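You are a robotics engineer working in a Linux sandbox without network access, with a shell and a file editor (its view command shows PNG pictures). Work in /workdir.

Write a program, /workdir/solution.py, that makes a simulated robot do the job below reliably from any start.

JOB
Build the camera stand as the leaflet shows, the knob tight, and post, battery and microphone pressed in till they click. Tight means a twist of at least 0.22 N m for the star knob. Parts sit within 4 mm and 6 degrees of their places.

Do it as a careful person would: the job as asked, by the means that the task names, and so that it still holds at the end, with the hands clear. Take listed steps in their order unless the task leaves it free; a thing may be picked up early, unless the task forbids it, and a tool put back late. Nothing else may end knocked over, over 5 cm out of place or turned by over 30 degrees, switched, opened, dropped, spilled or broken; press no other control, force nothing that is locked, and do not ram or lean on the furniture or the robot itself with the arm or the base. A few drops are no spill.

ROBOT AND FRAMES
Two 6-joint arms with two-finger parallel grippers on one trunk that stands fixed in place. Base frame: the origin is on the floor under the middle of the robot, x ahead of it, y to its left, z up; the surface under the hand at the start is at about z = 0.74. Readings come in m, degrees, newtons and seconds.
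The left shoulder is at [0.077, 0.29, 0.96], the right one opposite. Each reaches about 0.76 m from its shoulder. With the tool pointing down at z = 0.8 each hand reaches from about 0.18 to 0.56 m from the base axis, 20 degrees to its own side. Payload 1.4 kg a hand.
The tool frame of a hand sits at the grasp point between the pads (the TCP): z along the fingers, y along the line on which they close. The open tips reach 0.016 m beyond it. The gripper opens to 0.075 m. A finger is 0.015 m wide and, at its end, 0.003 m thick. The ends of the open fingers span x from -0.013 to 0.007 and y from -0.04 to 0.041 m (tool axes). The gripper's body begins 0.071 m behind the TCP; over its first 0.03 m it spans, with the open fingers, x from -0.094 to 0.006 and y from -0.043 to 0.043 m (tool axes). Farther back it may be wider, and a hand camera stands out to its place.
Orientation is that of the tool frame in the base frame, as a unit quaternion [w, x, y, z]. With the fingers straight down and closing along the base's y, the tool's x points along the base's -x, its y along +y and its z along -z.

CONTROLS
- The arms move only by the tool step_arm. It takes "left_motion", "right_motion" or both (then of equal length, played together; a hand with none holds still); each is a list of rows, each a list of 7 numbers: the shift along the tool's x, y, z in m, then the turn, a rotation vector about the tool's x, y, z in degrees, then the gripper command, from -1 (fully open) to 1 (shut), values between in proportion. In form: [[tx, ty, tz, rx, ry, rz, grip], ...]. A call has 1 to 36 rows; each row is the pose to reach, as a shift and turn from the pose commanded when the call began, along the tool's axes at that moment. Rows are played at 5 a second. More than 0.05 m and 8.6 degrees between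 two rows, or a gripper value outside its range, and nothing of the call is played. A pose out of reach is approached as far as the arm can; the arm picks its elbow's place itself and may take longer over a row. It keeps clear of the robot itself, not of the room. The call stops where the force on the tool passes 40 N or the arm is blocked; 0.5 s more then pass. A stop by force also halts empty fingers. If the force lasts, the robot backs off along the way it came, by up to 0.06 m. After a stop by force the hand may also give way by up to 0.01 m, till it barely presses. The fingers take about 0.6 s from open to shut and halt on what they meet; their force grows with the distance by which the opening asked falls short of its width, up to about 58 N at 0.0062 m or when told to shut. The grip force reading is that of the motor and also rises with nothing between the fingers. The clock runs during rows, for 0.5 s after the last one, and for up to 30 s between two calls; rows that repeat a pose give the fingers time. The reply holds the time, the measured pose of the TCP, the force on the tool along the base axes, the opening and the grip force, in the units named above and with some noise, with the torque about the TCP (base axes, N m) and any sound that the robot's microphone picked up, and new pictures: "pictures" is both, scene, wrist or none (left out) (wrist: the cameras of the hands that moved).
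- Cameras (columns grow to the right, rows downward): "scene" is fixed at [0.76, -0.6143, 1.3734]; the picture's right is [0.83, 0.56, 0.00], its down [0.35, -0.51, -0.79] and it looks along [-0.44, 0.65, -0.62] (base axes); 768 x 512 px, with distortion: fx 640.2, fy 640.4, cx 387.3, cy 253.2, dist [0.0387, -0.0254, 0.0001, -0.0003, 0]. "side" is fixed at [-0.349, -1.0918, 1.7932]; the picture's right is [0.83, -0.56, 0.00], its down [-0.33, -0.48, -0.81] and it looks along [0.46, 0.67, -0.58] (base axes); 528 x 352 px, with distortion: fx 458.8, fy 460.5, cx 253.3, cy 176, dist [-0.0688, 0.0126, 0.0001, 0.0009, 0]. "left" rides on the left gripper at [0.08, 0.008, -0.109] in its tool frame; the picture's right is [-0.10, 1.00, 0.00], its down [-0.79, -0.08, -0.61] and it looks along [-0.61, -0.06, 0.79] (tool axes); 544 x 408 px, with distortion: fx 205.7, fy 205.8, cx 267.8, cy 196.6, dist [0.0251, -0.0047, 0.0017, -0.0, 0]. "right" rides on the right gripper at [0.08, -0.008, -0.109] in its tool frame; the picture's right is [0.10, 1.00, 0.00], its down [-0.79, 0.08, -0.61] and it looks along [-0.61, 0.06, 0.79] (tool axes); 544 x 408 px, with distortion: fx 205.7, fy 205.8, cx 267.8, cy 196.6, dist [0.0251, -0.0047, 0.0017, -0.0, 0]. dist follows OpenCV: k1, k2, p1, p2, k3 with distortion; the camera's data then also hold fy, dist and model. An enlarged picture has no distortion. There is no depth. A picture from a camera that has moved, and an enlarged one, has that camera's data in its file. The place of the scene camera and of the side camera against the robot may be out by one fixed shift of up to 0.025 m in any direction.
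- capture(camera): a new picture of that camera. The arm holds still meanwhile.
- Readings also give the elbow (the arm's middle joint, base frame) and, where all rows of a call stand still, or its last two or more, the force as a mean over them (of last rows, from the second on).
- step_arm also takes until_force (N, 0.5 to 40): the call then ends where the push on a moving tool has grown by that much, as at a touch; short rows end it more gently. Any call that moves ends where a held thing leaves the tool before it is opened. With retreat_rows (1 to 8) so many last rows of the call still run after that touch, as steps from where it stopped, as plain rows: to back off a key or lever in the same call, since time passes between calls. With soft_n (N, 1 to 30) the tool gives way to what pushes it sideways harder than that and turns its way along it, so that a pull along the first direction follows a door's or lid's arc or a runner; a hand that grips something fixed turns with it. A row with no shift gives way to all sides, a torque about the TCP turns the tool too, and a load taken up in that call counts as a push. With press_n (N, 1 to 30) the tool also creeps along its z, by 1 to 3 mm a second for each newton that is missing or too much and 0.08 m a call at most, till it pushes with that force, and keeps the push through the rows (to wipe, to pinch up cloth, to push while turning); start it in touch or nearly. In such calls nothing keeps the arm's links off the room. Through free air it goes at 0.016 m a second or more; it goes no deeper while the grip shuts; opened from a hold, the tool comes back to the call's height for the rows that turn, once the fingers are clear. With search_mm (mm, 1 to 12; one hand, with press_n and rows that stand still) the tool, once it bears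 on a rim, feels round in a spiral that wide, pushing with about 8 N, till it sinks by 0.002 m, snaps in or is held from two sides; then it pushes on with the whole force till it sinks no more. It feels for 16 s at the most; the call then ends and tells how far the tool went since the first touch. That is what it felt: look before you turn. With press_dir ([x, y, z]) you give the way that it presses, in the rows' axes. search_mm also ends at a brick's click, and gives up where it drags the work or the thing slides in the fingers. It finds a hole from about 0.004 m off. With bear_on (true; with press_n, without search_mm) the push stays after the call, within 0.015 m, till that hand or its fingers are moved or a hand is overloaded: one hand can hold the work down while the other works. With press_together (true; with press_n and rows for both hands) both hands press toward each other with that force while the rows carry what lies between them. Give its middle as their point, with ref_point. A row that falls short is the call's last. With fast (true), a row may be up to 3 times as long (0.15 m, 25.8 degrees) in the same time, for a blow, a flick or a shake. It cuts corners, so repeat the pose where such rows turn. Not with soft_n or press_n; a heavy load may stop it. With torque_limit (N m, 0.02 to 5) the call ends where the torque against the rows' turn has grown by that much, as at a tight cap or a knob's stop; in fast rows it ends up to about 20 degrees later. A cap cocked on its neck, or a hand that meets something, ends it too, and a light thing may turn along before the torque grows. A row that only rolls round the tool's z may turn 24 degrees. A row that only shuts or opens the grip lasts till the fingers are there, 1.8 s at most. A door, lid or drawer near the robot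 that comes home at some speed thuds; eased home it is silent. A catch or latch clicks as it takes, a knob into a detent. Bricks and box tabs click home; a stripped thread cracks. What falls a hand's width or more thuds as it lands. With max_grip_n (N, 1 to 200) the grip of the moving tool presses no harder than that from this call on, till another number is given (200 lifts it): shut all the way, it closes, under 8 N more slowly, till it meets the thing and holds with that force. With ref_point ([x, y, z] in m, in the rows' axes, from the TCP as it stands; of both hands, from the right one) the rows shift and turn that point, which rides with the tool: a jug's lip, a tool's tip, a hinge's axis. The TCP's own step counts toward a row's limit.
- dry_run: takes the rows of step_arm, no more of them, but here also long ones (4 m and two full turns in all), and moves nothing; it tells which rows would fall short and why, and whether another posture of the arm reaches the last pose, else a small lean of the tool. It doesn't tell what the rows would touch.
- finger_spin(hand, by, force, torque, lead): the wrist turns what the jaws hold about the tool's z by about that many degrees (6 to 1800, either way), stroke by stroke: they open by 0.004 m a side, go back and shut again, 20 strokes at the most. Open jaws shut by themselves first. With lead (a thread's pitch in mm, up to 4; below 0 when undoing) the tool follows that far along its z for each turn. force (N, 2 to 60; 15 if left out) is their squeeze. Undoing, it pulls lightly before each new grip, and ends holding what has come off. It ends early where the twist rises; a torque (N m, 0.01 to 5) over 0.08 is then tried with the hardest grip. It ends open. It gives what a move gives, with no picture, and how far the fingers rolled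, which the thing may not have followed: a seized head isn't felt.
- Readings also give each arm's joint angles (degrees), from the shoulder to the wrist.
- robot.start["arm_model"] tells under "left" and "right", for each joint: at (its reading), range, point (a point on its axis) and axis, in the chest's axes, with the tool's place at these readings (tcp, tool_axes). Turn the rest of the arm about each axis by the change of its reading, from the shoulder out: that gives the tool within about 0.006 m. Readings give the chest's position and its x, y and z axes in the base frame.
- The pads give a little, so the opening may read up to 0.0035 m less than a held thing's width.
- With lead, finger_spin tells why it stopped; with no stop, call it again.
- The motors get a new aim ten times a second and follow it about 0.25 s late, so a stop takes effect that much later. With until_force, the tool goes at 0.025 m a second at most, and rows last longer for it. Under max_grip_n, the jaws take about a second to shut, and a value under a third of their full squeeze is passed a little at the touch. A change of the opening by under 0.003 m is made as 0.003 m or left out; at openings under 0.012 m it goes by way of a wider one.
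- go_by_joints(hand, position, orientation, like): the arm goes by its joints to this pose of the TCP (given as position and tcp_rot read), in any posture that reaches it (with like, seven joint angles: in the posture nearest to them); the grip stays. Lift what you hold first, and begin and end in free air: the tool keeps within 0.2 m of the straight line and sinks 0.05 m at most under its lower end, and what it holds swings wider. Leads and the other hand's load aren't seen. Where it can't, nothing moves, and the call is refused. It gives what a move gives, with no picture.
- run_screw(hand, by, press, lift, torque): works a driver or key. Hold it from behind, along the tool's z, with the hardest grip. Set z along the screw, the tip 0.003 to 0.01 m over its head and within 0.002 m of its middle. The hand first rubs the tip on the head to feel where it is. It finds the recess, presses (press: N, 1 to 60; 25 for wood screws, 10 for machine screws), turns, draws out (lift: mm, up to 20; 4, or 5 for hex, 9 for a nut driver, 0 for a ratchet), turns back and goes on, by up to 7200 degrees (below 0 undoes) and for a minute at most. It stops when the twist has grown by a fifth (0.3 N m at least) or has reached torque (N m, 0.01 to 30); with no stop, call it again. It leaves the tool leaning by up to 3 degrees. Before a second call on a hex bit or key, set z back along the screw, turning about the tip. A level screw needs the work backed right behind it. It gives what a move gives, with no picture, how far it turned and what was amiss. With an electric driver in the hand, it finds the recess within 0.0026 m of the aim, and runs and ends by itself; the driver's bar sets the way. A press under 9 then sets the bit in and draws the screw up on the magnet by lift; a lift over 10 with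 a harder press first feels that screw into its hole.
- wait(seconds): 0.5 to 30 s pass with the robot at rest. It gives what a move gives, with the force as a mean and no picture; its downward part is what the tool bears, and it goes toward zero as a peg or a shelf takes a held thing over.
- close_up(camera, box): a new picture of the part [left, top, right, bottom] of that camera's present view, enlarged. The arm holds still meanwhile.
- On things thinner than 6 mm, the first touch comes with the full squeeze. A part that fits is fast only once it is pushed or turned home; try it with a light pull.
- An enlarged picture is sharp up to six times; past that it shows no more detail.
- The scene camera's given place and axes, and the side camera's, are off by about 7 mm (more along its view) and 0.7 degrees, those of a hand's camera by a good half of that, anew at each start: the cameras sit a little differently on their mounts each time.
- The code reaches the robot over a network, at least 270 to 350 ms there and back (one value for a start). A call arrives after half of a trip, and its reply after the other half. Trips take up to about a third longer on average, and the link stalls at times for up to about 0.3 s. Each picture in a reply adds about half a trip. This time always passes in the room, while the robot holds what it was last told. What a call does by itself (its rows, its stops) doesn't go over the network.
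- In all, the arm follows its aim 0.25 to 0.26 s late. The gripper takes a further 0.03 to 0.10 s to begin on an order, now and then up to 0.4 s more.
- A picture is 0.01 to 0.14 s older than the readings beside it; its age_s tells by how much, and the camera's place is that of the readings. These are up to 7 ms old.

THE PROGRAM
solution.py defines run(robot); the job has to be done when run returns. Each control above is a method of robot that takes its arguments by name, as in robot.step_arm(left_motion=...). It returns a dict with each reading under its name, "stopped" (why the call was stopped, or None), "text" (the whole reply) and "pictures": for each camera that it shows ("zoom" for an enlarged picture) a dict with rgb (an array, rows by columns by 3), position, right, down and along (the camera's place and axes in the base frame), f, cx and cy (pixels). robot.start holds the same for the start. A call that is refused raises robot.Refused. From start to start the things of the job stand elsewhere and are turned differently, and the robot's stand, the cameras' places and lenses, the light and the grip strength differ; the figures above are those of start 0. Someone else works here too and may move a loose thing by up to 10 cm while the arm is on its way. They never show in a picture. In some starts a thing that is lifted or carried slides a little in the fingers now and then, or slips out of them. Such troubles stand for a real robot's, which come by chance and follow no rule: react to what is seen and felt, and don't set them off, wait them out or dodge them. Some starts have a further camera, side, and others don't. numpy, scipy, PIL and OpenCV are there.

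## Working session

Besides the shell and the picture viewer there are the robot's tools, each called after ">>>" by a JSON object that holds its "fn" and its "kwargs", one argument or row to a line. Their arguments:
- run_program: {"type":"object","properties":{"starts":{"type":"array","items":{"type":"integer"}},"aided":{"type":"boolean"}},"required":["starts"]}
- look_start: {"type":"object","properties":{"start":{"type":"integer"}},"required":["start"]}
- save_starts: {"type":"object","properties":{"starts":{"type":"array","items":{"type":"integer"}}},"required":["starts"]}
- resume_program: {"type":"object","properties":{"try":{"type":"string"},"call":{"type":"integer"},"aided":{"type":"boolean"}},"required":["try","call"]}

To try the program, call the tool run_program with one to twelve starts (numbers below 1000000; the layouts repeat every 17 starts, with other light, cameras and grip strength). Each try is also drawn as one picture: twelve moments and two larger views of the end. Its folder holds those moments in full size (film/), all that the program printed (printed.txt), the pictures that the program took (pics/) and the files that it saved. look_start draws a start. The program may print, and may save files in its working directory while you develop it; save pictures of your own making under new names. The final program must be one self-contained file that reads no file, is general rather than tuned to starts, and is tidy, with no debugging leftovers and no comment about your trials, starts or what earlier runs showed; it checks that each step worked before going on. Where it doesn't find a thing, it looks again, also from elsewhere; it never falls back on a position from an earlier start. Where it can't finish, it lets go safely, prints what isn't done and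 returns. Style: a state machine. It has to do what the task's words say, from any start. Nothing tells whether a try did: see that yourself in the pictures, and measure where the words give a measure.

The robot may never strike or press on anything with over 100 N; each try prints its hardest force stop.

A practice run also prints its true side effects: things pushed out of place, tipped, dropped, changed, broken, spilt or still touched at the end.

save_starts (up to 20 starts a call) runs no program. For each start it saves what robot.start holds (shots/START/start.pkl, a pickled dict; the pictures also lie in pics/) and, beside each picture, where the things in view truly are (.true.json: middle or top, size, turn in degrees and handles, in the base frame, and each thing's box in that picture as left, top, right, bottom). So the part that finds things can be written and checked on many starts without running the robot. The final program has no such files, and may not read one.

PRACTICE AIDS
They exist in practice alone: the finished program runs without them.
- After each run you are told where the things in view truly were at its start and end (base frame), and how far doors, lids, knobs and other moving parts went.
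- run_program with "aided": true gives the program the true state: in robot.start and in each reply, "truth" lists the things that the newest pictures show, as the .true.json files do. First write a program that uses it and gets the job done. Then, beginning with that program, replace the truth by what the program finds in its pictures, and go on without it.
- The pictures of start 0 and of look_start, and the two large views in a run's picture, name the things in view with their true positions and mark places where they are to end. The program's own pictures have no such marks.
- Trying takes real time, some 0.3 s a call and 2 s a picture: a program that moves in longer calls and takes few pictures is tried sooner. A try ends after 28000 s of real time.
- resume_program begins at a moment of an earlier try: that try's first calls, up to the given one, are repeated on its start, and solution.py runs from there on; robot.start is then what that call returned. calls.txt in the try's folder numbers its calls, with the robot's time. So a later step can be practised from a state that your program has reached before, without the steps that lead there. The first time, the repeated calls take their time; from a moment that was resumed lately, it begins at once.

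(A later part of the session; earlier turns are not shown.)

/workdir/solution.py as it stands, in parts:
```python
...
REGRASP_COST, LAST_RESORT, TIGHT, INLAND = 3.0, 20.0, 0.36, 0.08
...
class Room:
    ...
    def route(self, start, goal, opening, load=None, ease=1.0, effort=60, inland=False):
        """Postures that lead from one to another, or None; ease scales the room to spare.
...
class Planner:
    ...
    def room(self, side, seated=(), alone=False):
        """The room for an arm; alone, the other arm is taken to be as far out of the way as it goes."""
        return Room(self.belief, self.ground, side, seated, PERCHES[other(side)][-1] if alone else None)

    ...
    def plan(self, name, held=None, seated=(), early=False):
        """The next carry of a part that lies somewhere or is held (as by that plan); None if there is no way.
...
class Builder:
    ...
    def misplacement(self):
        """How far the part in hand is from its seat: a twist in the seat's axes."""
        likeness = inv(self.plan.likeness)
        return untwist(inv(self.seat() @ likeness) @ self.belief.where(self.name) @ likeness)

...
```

```bash
cd /workdir; sed -n 2061,2500p solution.py
```

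```text
    quiet = sways[np.argmin(np.linalg.norm(sways @ jacobian(side, q)[:3].T * [1, 1, 1.5], axis=1))]
    sizes = np.r_[np.full(count - 11, 2.8), np.linspace(2.8, 0.8, 10), 0]
    return (sizes * (-1) ** np.arange(count))[:, None] * quiet


class Hands:
    """Moves the soft arms. An arm's aim leads its joints by friction, by its load and by the push that is wanted."""

    def __init__(self, robot, belief):
        self.robot, self.belief, self.sounds = robot, belief, ""
        self.openings, self.forces, self.torques, self.aims, self.leans = {}, {}, {}, {}, {}
        self.grips, self.masses, self.widths = (dict.fromkeys(SIDE, value) for value in (-1.0, 0.0, 0.0))
        for side in SIDE:
            self.aims[side], self.leans[side] = read_joints(robot.start, side), np.zeros(6)
            belief.add_arm(side, self.aims[side])
        self.note(robot.start)

    def note(self, reply):
        self.sounds += "".join(line for line in reply["text"].splitlines() if line.startswith("heard"))
        for side in SIDE:
            self.belief.note_joints(side, read_joints(reply, side))
            self.openings[side] = reply[side + "_grip_width"]
            self.forces[side] = np.array(reply.get(side + "_mean force", reply[side + "_ft_force"]))
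            self.torques[side] = np.array(reply[side + "_ft_torque"])

    def pause(self):
        reply = self.robot.wait(seconds=0.6)
        self.note(reply)
        return reply

    def reset_aim(self, side):
        """A stop leaves the aim at a pose that is not told; a move by joints to the present pose makes it known."""
        reply = self.pause()
        self.aims[side] = self.belief.joints[side]
        position, orientation, like = ([float(v) for v in reply[side + key]]
                                       for key in ("_position", "_tcp_rot", "_joint angles"))
        with suppress(self.robot.Refused):
            self.note(self.robot.go_by_joints(hand=side, position=position, orientation=orientation, like=like))

    def play(self, side, postures, **options):
        """Aims at these postures, one a row."""
        postures = list(postures)
        while postures:
            back, rows = inv(tool_pose(side, self.aims[side])), []
            for q in postures[:36]:
                step = untwist(back @ tool_pose(side, q))
                if norm(step[3:]) > 150 * DEG:
                    break
                rows.append([*step[:3].tolist(), *np.degrees(step[3:]).tolist(), self.grips[side]])
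            reply = self.robot.step_arm(**{side + "_motion": rows}, pictures="none", **options)
            self.note(reply)
            self.aims[side], postures = postures[len(rows) - 1], postures[len(rows):]
            if reply["stopped"] or "out of reach" in reply["text"]:
                self.reset_aim(side)
                raise Stop(reply["stopped"] or "out of reach")
            if self.has_lost(side):
                raise Mishap("the part slipped out")

    def has_lost(self, side):
        return self.openings[side] < self.widths[side] / 2

    def heard(self, *sounds):
        return any(sound in self.sounds for sound in sounds)

    def push_lead(self, side, q, force, point=None):
        """How far the aim has to lead the joints to push with this force, at the tool or at another point."""
        lever = np.zeros(3) if point is None else point - self.belief.where(side)[:3, 3]
        return jacobian(side, q).T @ np.r_[force, np.cross(lever, force)] / STIFFNESS

    def steady_lead(self, side, q):
        return self.leans[side] + self.push_lead(side, q, 9.81 * self.masses[side] * Z)

    def move(self, side, path, pace=1.0, rock=False, force=np.zeros(3), **options):
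        """Takes the joints through these postures, easing in and out; pace is a share of the full speed.

        Friction is made up for by a lead in the way that each joint goes, or more finely (rock) by a sway
        of the aim that dies away at the end.
        """
        start = self.belief.joints[side]
        postures = timed(side, [start] + list(path), pace)
        if rock:
            postures = np.vstack([postures, postures[[-1] * 11]])
            leads = dying_sway(side, postures[-1], len(postures))
        else:
            leads = [np.zeros(6)]
            for change in np.diff(np.vstack([start, postures]), axis=0):
                leads.append(np.clip(leads[-1] + RELUCTANCE * change, -FRICTION, FRICTION))
            leads = leads[1:]
        aims = [q + lead + self.steady_lead(side, q) + self.push_lead(side, q, force)
                for q, lead in zip(postures, leads)]
        self.play(side, self.bridge(side, aims[0]) + aims + aims[-1:] * (1 if rock else 2), **options)

    def bridge(self, side, q, pace=0.9):
        """Rows that lead from the present aim to just before this one."""
        aim = self.aims[side]
        D = inv(tool_pose(side, aim)) @ tool_pose(side, q)
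        count = int(max(norm(D[:3, 3]) / ROW_SHIFT, angle_of(D) / ROW_TURN) / pace) + 1
        return [aim + (q - aim) * k / count for k in range(1, count)]

    def joints(self, side, T):
        """The readings at which the tool truly has this pose."""
        q = joints_for(side, inv(self.belief.mounting(side)) @ T)
        q = q - self.belief.joint_error(side, q)
        if joint_room(q) <= 0:
            raise Mishap("out of reach")
        return q

    def line(self, side, T, pace=0.25, **options):
        """Takes the tool straight to this pose."""
        here = self.belief.where(side)
        count = int(norm(T[:3, 3] - here[:3, 3]) / 0.01 + angle_of(inv(here) @ T) / (5 * DEG)) + 1
        self.move(side, [self.joints(side, blend(here, T, k / count)) for k in range(1, count + 1)], pace, **options)

    def settle(self, side, T, pace=0.15):
        """Comes finely to a pose in free air. What then remains is a steady error, and is partly learnt."""
        self.line(side, T, pace, rock=True)
        error = self.joints(side, T) - self.belief.joints[side]
        if np.abs(error).max() < DEG:
            self.leans[side] += 0.25 * error

    def feel(self, side, T, point, least, most):
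        """At the tool pose T, leans lightly on a point of the held part and draws it round in a level spiral."""
        q = self.joints(side, T)
        J = jacobian(side, q)
        J = J[:3] + np.cross(J[3:].T, point - self.belief.where(side)[:3, 3]).T
        easiest = (J / STIFFNESS).T @ np.linalg.inv(J / STIFFNESS @ J.T)
        radii = np.r_[0, least / 2, np.linspace(least, most, 22), most * np.array([0.7, 0.4, 0.2]), np.zeros(6)]
        sways = dying_sway(side, q, len(radii))
        aim = q + self.steady_lead(side, q) + self.push_lead(side, q, -FEELING_FORCE * Z, point)
        self.play(side, self.bridge(side, aim, 0.1) + [aim + easiest @ (radius * rz(k * np.pi / 4)[:, 0]) + sway
                                                       for k, (radius, sway) in enumerate(zip(radii, sways))])

    def relax(self, side):
        """Takes all push off what the hand touches."""
        q = self.belief.joints[side]
        aim = q + self.steady_lead(side, q)
        self.play(side, self.bridge(side, aim, 0.3) + [aim] * 2)

    def press(self, side, point, force):
        """One stroke that leans down on a point of the held part with up to this force, and eases off again."""
        q = self.belief.joints[side]
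        rest, lead = q + self.steady_lead(side, q), self.push_lead(side, q, -Z, point)
        force = min(force, MOST_LEAD / np.abs(lead[:3]).max())
        rise = list(np.linspace(2, force, int(force / 2.5)))
        forces = rise + [force] * 3 + rise[::-1] + [2]
        aims = [np.clip(rest + f * lead, JOINT_LOW + DEG, JOINT_HIGH - DEG) for f in forces]
        self.play(side, self.bridge(side, aims[0], 0.5) + aims)

    def set_opening(self, side, opening):
        """Opens or shuts the fingers on the spot; an opening of 0 grips."""
        self.grips[side] = float(np.clip(1 - 2 * opening / FULL_OPENING, -1, 1))
        self.masses[side] = self.widths[side] = 0.0
        with suppress(Stop):
            self.play(side, [self.aims[side]] * 2)


# ---------------------------------------------------- travelling and searching

class Arms:
    """Takes the arms from place to place, round the things that the belief knows of."""

    # The kinds of way, in the order in which they are tried: ease, effort, pace, and whether inland.
    EMPTY = ((1.0, 60, 0.9, False),)
    LOADED = ((1.0, 60, 0.6, True), (0.7, 100, 0.45, True), (1.0, 60, 0.6, False))
    NARROW = ((TIGHT, 120, 0.3, False), (TIGHT, 500, 0.3, False))

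    def __init__(self, hands, planner):
        self.hands, self.planner, self.belief = hands, planner, hands.belief

    def held(self, side):
        return next((name for name in PARTS if name in self.belief and self.belief.parent[name] == side), None)

    def travel(self, side, goal, make_room=True):
        """Goes to a posture by a roomy way, else slowly by a tight one. A load stays over the table if it can."""
        name, start = self.held(side), self.belief.joints[side]
        load = name and apply(self.belief.value[name], PARTS[name].skin)
        for ease, effort, pace, inland in (self.LOADED if name else self.EMPTY) + self.NARROW:
            room = self.planner.room(side)
            path = room.route(start, goal, self.hands.openings[side], load, ease, effort, inland)
            if path:
                return self.hands.move(side, path, pace)
            if effort == 120 and make_room:
                self.perch(other(side), -1)
        raise Mishap("no free way")

    def perch(self, side, which=0):
        if norm(PERCHES[side][which] - self.belief.joints[side]) > 4 * DEG:
            self.travel(side, PERCHES[side][which], False)

    def park(self):
        """Perches the empty hands, first the one that is farther out."""
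        for side in sorted(SIDE, key=lambda s: -route_length(s, PERCHES[s][0], self.belief.joints[s])):
            if not self.held(side):
                with suppress(Mishap, self.hands.robot.Refused):
                    self.perch(side)

    def make_way(self, side, tools, watched):
        """Perches the other arm clear of these tool poses, and of the scene camera's view of some points."""
        belief, mate = self.belief, other(side)
        postures = [q for q in self.planner.room(side).joints(np.array(tools)) if joint_room(q) > 0]
        postures += [(a + b) / 2 for a, b in zip(postures, postures[1:])] + [belief.joints[side]]
        working = np.vstack([arm_balls(belief, side, q)[::2] for q in postures])
        eye = belief.where("scene")[:3, 3]
        rays = [np.c_[p + np.linspace(0.05, 0.8, 25)[:, None] * (eye - p), np.full(25, 0.02)] for p in watched]

        def drawback(k):
            balls = arm_balls(belief, mate, PERCHES[mate][k])
            return (0.1 * k + 0.15 * (norm(PERCHES[mate][k] - belief.joints[mate]) > 4 * DEG)
                    + 60 * max(0, 0.07 - gap_between(balls, working))
                    + sum(gap_between(balls, ray) < 0 for ray in rays))

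        which = min(range(len(PERCHES[mate])), key=drawback)
        if norm(PERCHES[mate][which] - belief.joints[mate]) > 4 * DEG:
            self.travel(mate, PERCHES[mate][which])

    def open_to(self, side, opening):
        """Sets the opening of an empty hand, at a place where its fingers have room for that."""
        if self.planner.room(side).gaps(self.belief.joints[side], opening)[0] < 3 * MM:
            self.perch(side)
        self.hands.set_opening(side, opening)

    def back_off(self, side):
        """Draws an empty hand back along its fingers."""
        here = self.belief.where(side)
        self.hands.line(side, self.planner.room(side).way_out(here, self.hands.openings[side]), 0.4)


class Finder:
    """Seeks parts whose place is not known, with all cameras and from more and more places."""

    LOOKOUTS = [np.array([x, y, TABLE]) for x, y in ((0.45, 0), (0.3, 0.2), (0.3, -0.2), (0.55, 0.22), (0.55, -0.22))]

    def __init__(self, sight, arms):
        self.sight, self.arms, self.belief, self.planner = sight, arms, sight.belief, arms.planner

    def views(self, cameras):
        return {camera: self.sight.overview(camera) for camera in cameras}

    def gather(self, views, names, fallen=False, near=None, strict=False):
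        """Seeks these parts in the pictures."""
        sight = self.sight
        for name, camera in product(names, ("scene", "left", "right", "side")):
            if camera not in views or name in self.belief:
                continue
            if name == "post" and (("block" in self.belief and self.find_post(camera)) or not fallen):
                continue
            if sight.seek(views[camera], name, fallen, near, strict):
                self.planner.ground.note_parts([sight.corners(name)])
                for view in views.values() if name in ("plate", "block") else ():
                    sight.follow(view, name)

    def find_post(self, camera):
        """Seeks the post in its block, whose two ends look much alike."""
        belief, sight = self.belief, self.sight
        for _ in range(2):
            belief.put("post", "block", POST_IN_BLOCK, spread(1.5, 1.5, 1, 1.5, 1.5, 4))
            if sight.look(camera, ["post"], widen=0)["post"]:
                return True
            belief.forget("post")
            belief.relabel("block", pose(rz(np.pi)))
        return False

    def note_ground(self, views):
        for view in views.values():
            flat = Overhead(view, self.belief.where(view.frame), self.sight.blockers(view.frame))
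            self.planner.ground.bare |= flat.layer(0, TABLE_TINT)[0, flat.RIM:-flat.RIM, flat.RIM:-flat.RIM] > 0.6

    def survey(self, pictures):
        """Finds the kit, first from where the hands begin and then from their perches."""
        views = {camera: self.sight.develop(camera, picture, True) for camera, picture in pictures.items()}
        for side in SIDE:
            self.sight.calibrate(views[side])
        self.gather(views, list(PARTS), strict=True)
        self.note_ground(views)
        for side in SIDE:
            self.arms.hands.move(side, PERCHES[side][:1], 0.8)
        views = self.views(self.sight.frames)
        for side in SIDE:
            self.sight.calibrate(views[side])
        self.gather(views, list(PARTS))
        self.note_ground(views)

    def review(self):
        """Seeks the loose parts that no longer lie where they did."""
        view = self.sight.overview("scene")
        for name in self.sight.known():
            if (self.belief.parent[name] is None and self.sight.misses(view, name)
                    and self.sight.confirm(name, self.sight.frames) is False):
                self.belief.forget(name)
                self.search(name)

    def lookouts(self, targets, normals=(Z,)):
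        """Takes a free hand to where it sees each target in turn, from the side of each normal, and names the hand."""
        for turned, target, normal in product((0.0, 0.9, -0.9), targets, normals):
            for side in sorted(SIDE, key=lambda s: norm(shoulder(s) - target)):
                room = self.planner.room(side)
                q = next(room.viewpoints(target, self.arms.hands.openings[side], turned, normal), None)
                if q is not None and not self.arms.held(side):
                    self.arms.travel(side, q)
                    yield side
                    break

    def make_out(self, name):
        """Makes sure which way the marked face of a part looks: from where the cameras are, then from near by."""
        sight, T = self.sight, self.belief.where(name)
        normal = T[:3, :3] @ unit(np.cross(*PARTS[name].mark[1:]))
        cameras = (camera for group in (sight.frames, self.lookouts([sight.corners(name).mean(0)], (normal, -normal)))
                   for camera in group)
        while sight.marks[name] < SURE_MARK and (camera := next(cameras, None)):
            sight.read_mark(camera, name)
        sight.marks[name] = SURE_MARK

    def search(self, name, fallen=False):
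        """Seeks a part round its last known place, and then everywhere."""
        belief, wanted = self.belief, ["block"] * (name == "post") + [name]
        last = None
        if name in belief.value:
            last = np.r_[apply(belief.where(name), PARTS[name].shape.centre)[:2], TABLE]
        if name == "post" and "block" in belief and self.sight.confirm("block", self.sight.frames) is False:
            belief.forget("block")

        def found_by(cameras, widely=True):
            views = self.views(cameras)
            for any_pose, near in [(fallen, last)] * (last is not None) + [(False, None), (True, None)] * widely:
                if name not in belief:
                    self.gather(views, wanted, any_pose, near)
            return name in belief

        if last is not None and found_by(["scene"], False):
            return True
        self.arms.park()
        return found_by(self.sight.frames) or any(
            found_by([side]) for side in self.lookouts([last] * (last is not None) + self.LOOKOUTS))


# ----------------------------------------------------------------- the job

MOST_SETBACKS = 12
KNOB_TORQUE, KNOB_PITCH, THREAD = 0.58, 1.25 * MM, 2200 * DEG


class Builder:
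    """The state machine: each state does one thing, checks that it worked, and returns the next state."""

    def __init__(self, robot):
        self.robot, self.belief = robot, Belief()
        self.hands = Hands(robot, self.belief)
        self.sight = Sight(robot, self.belief, self.hands.openings)
        self.planner = Planner(self.belief)
        self.arms = Arms(self.hands, self.planner)
        self.finder = Finder(self.sight, self.arms)
        self.mounted, self.foreseen, self.tight = set(), set(), False
        self.name, self.plan, self.side = None, None, "left"
        self.ahead, self.lay_down = (), False
        self.stroke, self.screwed = None, 0.0
        self.setbacks = self.hitches = self.tries = self.strokes = 0

    def run(self):
        state = self.survey
        while state:
            try:
                state = state()
            except (Mishap, self.robot.Refused) as trouble:
                self.setbacks += 1
                state = self.recover if self.setbacks < MOST_SETBACKS + 3 else self.give_up

    # ---- what the states share

    def cameras(self):
        return self.side, "scene", other(self.side), "side"

    def seat(self, height=0.0):
        """The pose of the part in hand at this height over its seat."""
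        part = PARTS[self.name]
        return self.belief.where(part.host) @ part.seat @ shift(z=height) @ self.plan.likeness

    def tool_for(self, T):
        """The tool's pose that puts the part in hand at T."""
        return T @ inv(self.belief.value[self.name])

    def misplacement(self):
        """How far the part in hand is from its seat: a twist in the seat's axes."""
        likeness = inv(self.plan.likeness)
        return untwist(inv(self.seat() @ likeness) @ self.belief.where(self.name) @ likeness)

    def foot(self):
        """The point of the part that goes into its seat first."""
        return (self.belief.where(self.name) @ inv(self.plan.likeness))[:3, 3]

    def over_seat(self):
        return (self.plan.spot is None and PARTS[self.name].host in self.belief
                and norm(self.misplacement()[:2]) < 15 * MM)

    def clicked(self):
        return PARTS[self.name].clicks and self.hands.heard("snap", "click")

    def inspect(self, wide=False):
        """Looks at the part in hand and at what it goes on, from two sides at least, and gives its misplacement."""
        name, part = self.name, PARTS[self.name]
        hosts = [part.host] + [STEPS[STEPS.index(name) - 1]] * (name in ("spacer", "arm", "knob"))
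        mouth = (self.seat(part.tight) @ inv(self.plan.likeness))[:3, 3]
        points = self.sight.corners(name)
        points = np.vstack([mouth, points if wide else points[np.linalg.norm(points - mouth, axis=1) < 0.045]])
        held, below = [], []
        for camera in self.cameras():
            if camera in self.sight.frames and min(held.count(True), below.count(True)) < 2:
                seen = self.sight.look(camera, [name] + hosts, points, 0.035 if wide else 0.02)
                held.append(seen[name])
                below.append(any(seen.get(host) for host in hosts) or seen[part.host])
        if True not in below and False in below:
            self.find_stand()
        if wide and True not in held and self.sight.confirm(name, self.cameras(), widen=2.5) is False:
            self.lay_down = True
            raise Mishap(f"the {name} is not seen in the hand")
        miss = self.misplacement()
        return miss

    def find_stand(self):
        if not self.sight.confirm("plate", self.cameras(), 2, widen=3.0):
            self.belief.forget("plate")
            raise Mishap("the plate is not where it was")

    def let_go(self, parent):
        name, side, hands = self.name, self.side, self.hands
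        hands.masses[side] = hands.widths[side] = 0.0
        hands.relax(side)
        self.belief.attach(name, parent)
        self.belief.loosen(name, spread(1, 1, 1.2, 1.5, 1.5, 1.5))
        hands.set_opening(side, opening_for(self.plan.width, self.belief.where(side)))
        with suppress(Mishap):
            self.arms.back_off(side)

    # ---- choosing what to do

    def survey(self):
        self.finder.survey(self.robot.start["pictures"])
        for name in PARTS:
            if name not in self.belief:
                self.finder.search(name)
        return self.next_step
```

```bash
cd /workdir; sed -n 2501,2909p solution.py
```

```text
    def next_step(self):
        to_do = [name for name in STEPS if name not in self.mounted]
        self.ahead, self.lay_down = (), False
        if self.setbacks >= MOST_SETBACKS:
            return self.give_up
        if "plate" not in self.belief:
            self.name = "plate"
            return self.search
        if "knob" in self.mounted and not self.tight:
            return self.tighten
        if not to_do:
            return self.finish
        self.name = to_do[0]
        self.finder.review()
        return self.look_ahead if self.name in self.belief else self.search

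    def search(self):
        if self.finder.search(self.name):
            return self.next_step
        if self.name in STEPS and self.find_on_seat((0.0,)):
            return self.check_seat
        self.setbacks += 3
        raise Mishap(f"the {self.name} is not found")

    def look_ahead(self):
        """Fetches a later part now if the stand will be in its way by then."""
        for k in range(STEPS.index(self.name) + 1, len(STEPS)):
            name = STEPS[k]
            if name not in self.foreseen and all(n in self.belief for n in STEPS[:k + 1]):
                self.foreseen.add(name)
                if self.planner.plan(name, seated=STEPS[:k]) is None:
                    self.name, self.ahead, self.lay_down = name, STEPS[:k], True
                    break
        return self.choose

    def choose(self):
        name = self.name
        if name in self.sight.marks:
            self.finder.make_out(name)
        self.plan = self.planner.plan(name, None, self.ahead, self.lay_down)
        if self.plan is None and self.ahead:
            return self.next_step
        if self.plan is None:
            self.belief.forget(name)
            self.setbacks += 1
            raise Mishap(f"no way to take the {name}")
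        self.side = self.plan.side
        stations = self.planner.stations(name, self.plan, self.planner.room(self.side))
        self.arms.make_way(self.side, stations, [T[:3, 3] for T in stations[1::2]])
        return self.approach

    # ---- taking a part

    def find_again(self, enough):
        """Makes sure that the part still lies where it did, and gives the tool's pose to take it."""
        name, belief = self.name, self.belief
        if not self.sight.confirm(name, self.cameras(), enough, border=0.03):
            belief.forget(name)
            raise Mishap(f"the {name} is not where it was")
        return self.plan.pick(belief.where(name))

    def approach(self):
        """Brings the open fingers round the part. The grasp counts as failed till it holds."""
        name, plan, side, hands = self.name, self.plan, self.side, self.hands
        self.planner.failed.append((name, side, self.belief.where(name) @ plan.grasp))
        planned, opening = plan.pick(self.belief.where(name)), plan.opening(self.belief.where(name))
        self.arms.open_to(side, opening)
        room = self.planner.room(side)
        self.arms.travel(side, room.joints(room.way_out(planned, opening)))
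        self.sight.overview(side)
        pick = self.find_again(2)
        if (norm(pick[:3, 3] - planned[:3, 3]) > 0.025 or angle_of(inv(planned) @ pick) > 25 * DEG
                or np.isinf(self.planner.room(side).close_quarters(name, pick, plan.width, opening, LIFT, -1.5 * MM))):
            raise Mishap(f"the {name} cannot be taken as planned")
        hands.line(side, pick @ shift(z=-26 * MM))
        pick = self.find_again(1)
        for allowed in (2.0, 2.6, 3.5):
            hands.settle(side, pick)
            pick = self.find_again(1)
            miss = untwist(inv(pick) @ self.belief.where(side))
            if norm(miss[:3] * [1, 0.6, 1]) < allowed * MM and norm(miss[3:]) < 1.4 * allowed * DEG:
                return self.grasp
        raise Mishap(f"the hand does not get to the {name}")

    def grasp(self):
        name, plan, side, belief, hands = self.name, self.plan, self.side, self.belief, self.hands
        pick, rise = plan.pick(belief.where(name)), self.planner.lift_for(name)
        miss = untwist(inv(belief.where(side)) @ pick)
        hands.set_opening(side, 0)
        if abs(hands.openings[side] - plan.width + MM) > 3.5 * MM:
            hands.set_opening(side, plan.opening(belief.where(name)))
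            belief.loosen(name, spread(3, 3, 1, 1, 1, 5))
            raise Mishap(f"the fingers did not close on the {name} as planned")
        self.planner.failed.pop()
        held = twist(miss * [1, 0, 1, 0, 1, 0]) @ inv(plan.grasp)
        A = adjoint(inv(held))
        belief.put(name, side, held, A @ spread(1.5, 0.4, 1.5, 1, 2.5, 1.5) @ A.T * (1 + 8 * abs(plan.skew)))
        hands.masses[side], hands.widths[side] = PARTS[name].mass, hands.openings[side]
        hands.sounds, self.tries, self.hitches = "", 0, 0
        hands.line(side, shift(z=rise) @ belief.where(side), 0.2)
        return self.carry

    def carry(self):
        name, side = self.name, self.side
        if not self.sight.confirm(name, self.cameras(), 2):
            self.sight.confirm(name, self.cameras(), 2, widen=2.5)
        plan = self.planner.plan(name, self.plan, self.ahead, self.lay_down)
        if plan is None:
            self.lay_down = not self.lay_down
            raise Mishap(f"no way on with the {name}")
        self.plan = plan
        stations = self.planner.stations(name, plan, self.planner.room(side))
        self.arms.make_way(side, stations, [stations[-1][:3, 3]])
        self.arms.travel(side, self.hands.joints(side, stations[2]))
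        self.sight.overview(side)
        return self.align if plan.spot is None else self.set_down

    def set_down(self):
        name, spot, belief = self.name, self.plan.spot, self.belief
        self.sight.confirm(name, self.cameras(), 2)
        with suppress(Stop):
            self.hands.line(self.side, self.tool_for(shift(z=-1.5 * MM) @ spot), 0.08, rock=True)
        self.let_go(None)
        T = PARTS[name].laid(spot, belief.where(name))
        belief.put(name, None, T, about(T, apply(T, PARTS[name].shape.centre), spread(3, 3, 0.5, 0.5, 0.5, 4)))
        if self.tries or not self.sight.confirm(name, self.cameras(), 2):
            belief.forget(name)
            self.finder.search(name, True)
        self.setbacks += not self.ahead
        return self.next_step

    # ---- mounting it

    def align(self):
        """Brings the part right over its seat."""
        miss = self.inspect(True)
        slid = untwist(self.belief.value[self.name] @ self.plan.grasp)
        if norm(slid[:3]) > 4 * MM or norm(slid[3:]) > 5 * DEG:
            raise Mishap(f"the {self.name} has slid in the fingers")
        if norm(miss[:2]) > 30 * MM or norm(miss[3:]) > 15 * DEG:
            raise Mishap(f"the {self.name} is not over its seat")
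        height = PARTS[self.name].clear + 4 * MM
        for _ in range(3):
            self.hands.settle(self.side, self.tool_for(self.seat(height)))
            miss = self.inspect()
            if norm(miss[:2]) < 2.5 * MM and abs(miss[2] - height) < 4 * MM and norm(miss[3:]) < 2 * DEG:
                break
        return self.insert

    def entered(self, miss):
        depth = PARTS[self.name].tight - miss[2]
        return depth > (1.2 if norm(miss[:2]) < 1.2 * MM else 2.4) * MM

    def insert(self):
        """Lowers the part onto the mouth of its fit and feels its way in; failing that, lifts it for another try."""
        side, part, hands = self.side, PARTS[self.name], self.hands
        mouth, aside = self.seat(part.tight - MM), np.zeros(3)
        hands.line(side, self.tool_for(mouth), 0.05, rock=True)
        for least, most in ((0.3, 1.5), (1, 3.5), (2.5, 6)):
            hands.feel(side, self.tool_for(shift(*aside) @ mouth), self.foot(), least * MM, most * MM)
            if self.entered(self.misplacement()):
                break
            aside += 0.6 * ((mouth @ inv(self.plan.likeness))[:3, 3] - self.foot()) * [1, 1, 0]
        if self.misplacement()[2] > part.tight - 5 * MM and not self.entered(self.inspect()):
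            return self.withdraw
        return self.lower if part.tight > 14 * MM else self.press if part.clicks else self.release

    def lower(self):
        """Slides the part down a long fit."""
        side, part, hands = self.side, PARTS[self.name], self.hands
        hands.line(side, self.tool_for(self.seat(-2 * MM)), 0.1, rock=True)
        if self.misplacement()[2] > (6 if part.clicks else 3) * MM:
            hands.feel(side, self.tool_for(self.seat(self.misplacement()[2] - 3 * MM)), self.foot(), MM, 4 * MM)
            hands.line(side, self.tool_for(self.seat(-2 * MM)), 0.1, rock=True)
            self.belief.loosen(self.name, 0.3 * self.sight.slack(self.name)[1])
            if self.inspect()[2] > 9 * MM:
                return self.withdraw
        return self.press if part.clicks else self.release

    def withdraw(self):
        rise = PARTS[self.name].clear + HOVER - self.misplacement()[2]
        self.hands.line(self.side, shift(z=rise) @ self.belief.where(self.side), 0.15)
        self.tries += 1
        if self.tries % 3 == 0:
            self.lay_down = self.tries % 6 == 0
            raise Mishap(f"the {self.name} does not go in")
        return self.align

    def press(self):
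        """Presses harder and harder till the part clicks."""
        for force in (19, 23, 27, 31):
            if not self.clicked():
                with suppress(Stop):
                    self.hands.press(self.side, self.foot(), force)
        if not self.clicked():
            self.lay_down = self.hitches >= 2
            raise Mishap(f"the {self.name} did not click")
        return self.release

    def release(self):
        self.belief.relabel(self.name, inv(self.plan.likeness))
        self.let_go(PARTS[self.name].host)
        for camera in (self.side, "scene"):
            self.sight.look(camera, [self.name, PARTS[self.name].host])
        return self.check_seat

    def check_seat(self):
        """A part that is not down in its seat, or has not clicked, stays on the list and is taken up again."""
        name, part, belief = self.name, PARTS[self.name], self.belief
        miss = untwist(inv(part.seat) @ belief.value[name])
        down = (norm(miss[:2]) < 4 * MM and miss[2] < (10.5 if name == "knob" else 5) * MM
                and norm(miss[3:5 if name == "knob" else 6]) < 6 * DEG)
        if not (self.clicked() if part.clicks else down):
            self.setbacks += 1
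            return self.next_step
        belief.observe(part.host, name, part.seat, part.play)
        self.mounted.add(name)
        self.hands.sounds, self.setbacks = "", 0
        return self.next_step

    # ---- tightening the knob

    def tighten(self):
        """Brings a hand to the knob, for strokes as long as it can make."""
        self.name = "knob"
        side, stroke = self.planner.stroke()
        if side is None:
            raise Mishap("no hand can turn the knob")
        self.side, self.stroke, self.strokes = side, stroke, 0
        self.arms.make_way(side, [self.round_knob(angle) for angle in np.linspace(0, self.sweep(), 5)],
                           [self.belief.where("knob")[:3, 3]])
        self.arms.open_to(side, KNOB_OPENING)
        room = self.planner.room(side)
        self.arms.travel(side, room.joints(room.way_out(self.round_knob(0), KNOB_OPENING)))
        self.sight.overview(side)
        self.find_knob()
        self.hands.line(side, self.round_knob(0))
        return self.turn

    def sweep(self):
        return (len(self.stroke) - 1) * 10 * DEG

    def round_knob(self, angle):
        """The tool's pose at this angle of a stroke."""
        return pose(rz(-angle), self.belief.where("knob")[:3, 3]) @ self.stroke[0]

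    def sweep_to(self, start, end, pace, **options):
        angles = np.linspace(start, end, int(abs(end - start) / (10 * DEG)) + 2)[1:]
        self.hands.move(self.side, [self.hands.joints(self.side, self.round_knob(a)) for a in angles], pace, **options)

    def find_knob(self):
        if not self.sight.confirm("knob", self.cameras(), 2):
            self.find_stand()

    def grip_knob(self):
        hands, side = self.hands, self.side
        if self.strokes % 4 == 0:
            self.find_knob()
        miss = untwist(inv(self.round_knob(0)) @ self.belief.where(side))
        if norm(miss[:3]) > 2.5 * MM:
            hands.settle(side, self.round_knob(0))
        hands.set_opening(side, 0)
        self.strokes += 1
        self.belief.loosen("knob", spread(0.05, 0.05, 0.3, 0.1, 0.1, 6))
        if abs(hands.openings[side] - 38 * MM) > 3 * MM:
            hands.set_opening(side, KNOB_OPENING)
            if self.sight.confirm("knob", self.cameras(), widen=2.5) is False:
                self.find_stand()
                self.belief.forget("knob")
                self.mounted.remove("knob")
                self.screwed = 0.0
            raise Mishap("the fingers did not close on the knob")

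    def note_turn(self, angle):
        """The knob has turned with the hand since that stood at this angle of its stroke; gives the new angle."""
        belief = self.belief
        turned = -rotvec(belief.where(self.side) @ inv(self.round_knob(angle)))[2]
        belief.value["knob"] = belief.value["knob"] @ pose(rz(-turned), -KNOB_PITCH * turned / (2 * np.pi) * Z)
        self.screwed += turned
        return angle + turned

    def turn(self):
        """One stroke. Near the end of the thread, or once the knob resists, it goes in steps and reads the twist."""
        hands, side = self.hands, self.side
        self.grip_knob()
        angle, twist_felt, stopped = 0.0, 0.0, False
        while angle < self.sweep() - 4 * DEG and twist_felt < KNOB_TORQUE:
            wary = stopped or twist_felt > 0.25
            step = 7 * DEG if wary else max(THREAD - self.screwed, 18 * DEG)
            try:
                self.sweep_to(angle, min(angle + step, self.sweep()), 0.5 if wary else 0.9, force=-4 * Z,
                              **({"torque_limit": 0.5} if step > 30 * DEG else {}))
                stopped, twist_felt = False, hands.torques[side][2]
            except Stop as stop:
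                if "torque" not in str(stop):
                    raise
                stopped = True
            finally:
                angle = self.note_turn(angle)
        if twist_felt > 0.25:
            hands.relax(side)
        hands.set_opening(side, KNOB_OPENING)
        if twist_felt >= KNOB_TORQUE:
            return self.check_knob
        if self.screwed > 1.6 * THREAD:
            self.screwed = THREAD
            raise Mishap("the knob does not come tight")
        self.sweep_to(angle, 0, 1.0)
        return self.turn

    def check_knob(self):
        """The knob has to be down on the arm; lamp and arm stand straight under it."""
        belief = self.belief
        self.arms.back_off(self.side)
        for name in ("lamp", "spacer", "arm"):
            belief.put(name, "post", PARTS[name].seat, spread(0.3, 0.3, 0.3, 0.5, 0.5, 1))
        for camera in (self.side, "scene"):
            self.sight.look(camera, ["arm", "knob", "lamp"], border=0.03)
        height = belief.between("arm", "knob")[0][2, 3] - 20 * MM
        if height > 3.5 * MM:
            raise Mishap("the knob resists but is not down")
        self.tight, self.setbacks = True, 0
        return self.next_step

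    # ---- setbacks and the end

    def recover(self):
        """Gets the hand clear after a mishap, and finds out whether it still holds its part."""
        side, hands = self.side, self.hands
        hands.pause()
        name = self.arms.held(side)
        if name is None:
            if hands.grips[side] == 1:
                hands.set_opening(side, KNOB_OPENING)
            with suppress(Mishap):
                self.arms.back_off(side)
            return self.next_step
        if self.over_seat() and self.clicked():
            return self.release
        if hands.has_lost(side):
            return self.retrieve
        rise = PARTS[name].clear + HOVER - self.misplacement()[2] if self.over_seat() else 0.0
        if rise > 0:
            hands.line(side, shift(z=rise) @ self.belief.where(side), 0.15)
        if "plate" not in self.belief and not self.finder.search("plate"):
            raise Mishap("the plate is not found")
        self.hitches += 1
        self.lay_down |= self.hitches == 5 or self.setbacks >= MOST_SETBACKS
        return self.carry

    def retrieve(self):
        """Seeks a part that has slipped out of the hand: on its seat, if it was over that, and round about."""
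        name, side = self.name, self.side
        heights = (0.0, min(self.misplacement()[2], PARTS[name].tight)) if self.over_seat() else ()
        self.belief.forget(name)
        self.hands.set_opening(side, self.plan.width + 5 * MM)
        with suppress(Mishap):
            self.arms.back_off(side)
        if self.find_on_seat(heights):
            return self.check_seat
        self.finder.search(name, True)
        return self.next_step

    def find_on_seat(self, heights):
        name, part, belief = self.name, PARTS[self.name], self.belief
        last = belief.where(name) if name in belief.value else None
        for height in heights if part.host in belief else ():
            belief.put(name, part.host, part.seat @ shift(z=height), spread(1.5, 1.5, 7, 3, 3, 6))
            if self.sight.confirm(name, self.cameras(), 2, border=0.03, widen=0):
                return True
            belief.put(name, None, belief.where(name) if last is None else last, ON_TABLE)
            belief.forget(name)
        return False

    def lower_and_let_go(self):
        room, T = self.planner.room(self.side), self.belief.where(self.side)
        load = apply(self.belief.value[self.name], PARTS[self.name].skin)
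        while joint_room(room.joints(T)) > 2 * DEG and min(room.gaps(room.joints(T), self.plan.width, load)) > 0:
            T = shift(z=-2 * MM) @ T
        with suppress(Mishap):
            self.hands.line(self.side, T, 0.15)
        self.let_go(None)

    def give_up(self):
        with suppress(Mishap, self.robot.Refused):
            if self.arms.held(self.side):
                self.lower_and_let_go()
        self.arms.park()
        left = [f"the {name} is not mounted" for name in STEPS if name not in self.mounted]
        print("Not done:", ", ".join(left + ["the knob is not tight"] * (not self.tight)))

    def finish(self):
        """Takes the hands clear, and looks once more at the parts that nothing holds down."""
        self.arms.park()
        for name in ("camera", "battery", "microphone"):
            if self.sight.confirm(name, ("scene", "side", *SIDE), widen=2.5) is False:
                self.belief.forget(name)
                if self.finder.search(name, True):
                    self.mounted.remove(name)
                    return self.next_step
                self.arms.park()
                print(f"Not sure: the {name} was mounted, but is not seen in its place")
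                break
        return None


def run(robot):
    Builder(robot).run()
```

```bash
cd /workdir/dev; grep -n -B2 -A2 -E "return miss$|return way is not None|as trouble" src/*.py; cat build.py
```

```text
src/g_plan.py-494-        way = room.route(lifted, above, plan.width, load, TIGHT, 120)
src/g_plan.py-495-        trace("  carry", way is not None, why_ends(room, plan.width, load))  #dev
src/g_plan.py:496:        return way is not None
src/g_plan.py-497-
src/g_plan.py-498-
--
src/j_job.py-30-            try:
src/j_job.py-31-                state = state()
src/j_job.py:32:            except (Mishap, self.robot.Refused) as trouble:
src/j_job.py-33-                trace("!! MISHAP", trouble)  #dev
src/j_job.py-34-                self.setbacks += 1
--
src/j_job.py-85-        miss = self.misplacement()
src/j_job.py-86-        trace("misplaced", miss[:3] * 1e3, miss[3:] / DEG, "sigma", np.sqrt(np.diag(self.belief.doubt(part.host, name)[1]))[:3] * 1e3, held, below)  #dev
src/j_job.py:87:        return miss
src/j_job.py-88-
src/j_job.py-89-    def find_stand(self):
"""build.py dev [pics moves resume state] [+exp.py] | final : writes /workdir/solution.py"""
import glob,sys,re
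extra=[a[1:] for a in sys.argv if a.startswith('+')];sys.argv=[a for a in sys.argv if not a.startswith('+')]
files=sorted(glob.glob('/workdir/dev/src/[a-z]*.py'))+extra;text=''.join(open(f).read() for f in files)
if sys.argv[1]=='dev':
    args=sys.argv[2:4]
    if len(sys.argv)>4: args+=[repr('/workdir/runs/%s/st/%s.pkl'%tuple(sys.argv[4].split(':')))]+[repr(a) for a in sys.argv[5:]]
    text=open('/workdir/dev/src/_dev.py').read()+text.replace('def run(robot):','def real_run(robot):')+'\ndef run(robot): dev_run(robot,%s)\n'%(','.join(args) or 'True')
    text="import os\nfor k in ('OMP_NUM_THREADS','OPENBLAS_NUM_THREADS'): os.environ[k]='1'\n"+text
else:
    text=''.join(l for l in text.splitlines(True) if not l.rstrip().endswith('#dev'))
compile(text,'solution.py','exec');open('/workdir/solution.py','w').write(text);print(len(text.splitlines()),'lines')
```

```bash
cd /workdir/dev; python3 - <<'E'
s=open('build.py').read()
old="if not l.rstrip().endswith('#dev'))\n"
new=old+'''    for a,b in (("        miss = self.misplacement()\\n        return miss\\n","        return self.misplacement()\\n"),
                ("        way = room.route(lifted, above, plan.width, load, TIGHT, 120)\\n        return way is not None\\n","        return room.route(lifted, above, plan.width, load, TIGHT, 120) is not None\\n"),
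                (" as trouble:",":")):
        assert text.count(a)==1,a
        text=text.replace(a,b)
'''
assert s.count(old)==1
open('build.py','w').write(s.replace(old,new))
E
cp ../solution.py /tmp/before.py; python3 build.py final; diff /tmp/before.py ../solution.py; python3 lint.py; awk 'length>120' ../solution.py | wc -l; nproc
```

```text
2907 lines
1901,1902c1901
<         way = room.route(lifted, above, plan.width, load, TIGHT, 120)
<         return way is not None
---
>         return room.route(lifted, above, plan.width, load, TIGHT, 120) is not None
2423c2422
<             except (Mishap, self.robot.Refused) as trouble:
---
>             except (Mishap, self.robot.Refused):
2475,2476c2474
<         miss = self.misplacement()
<         return miss
---
>         return self.misplacement()
attrs never read set()
undefined set()
0
2
```

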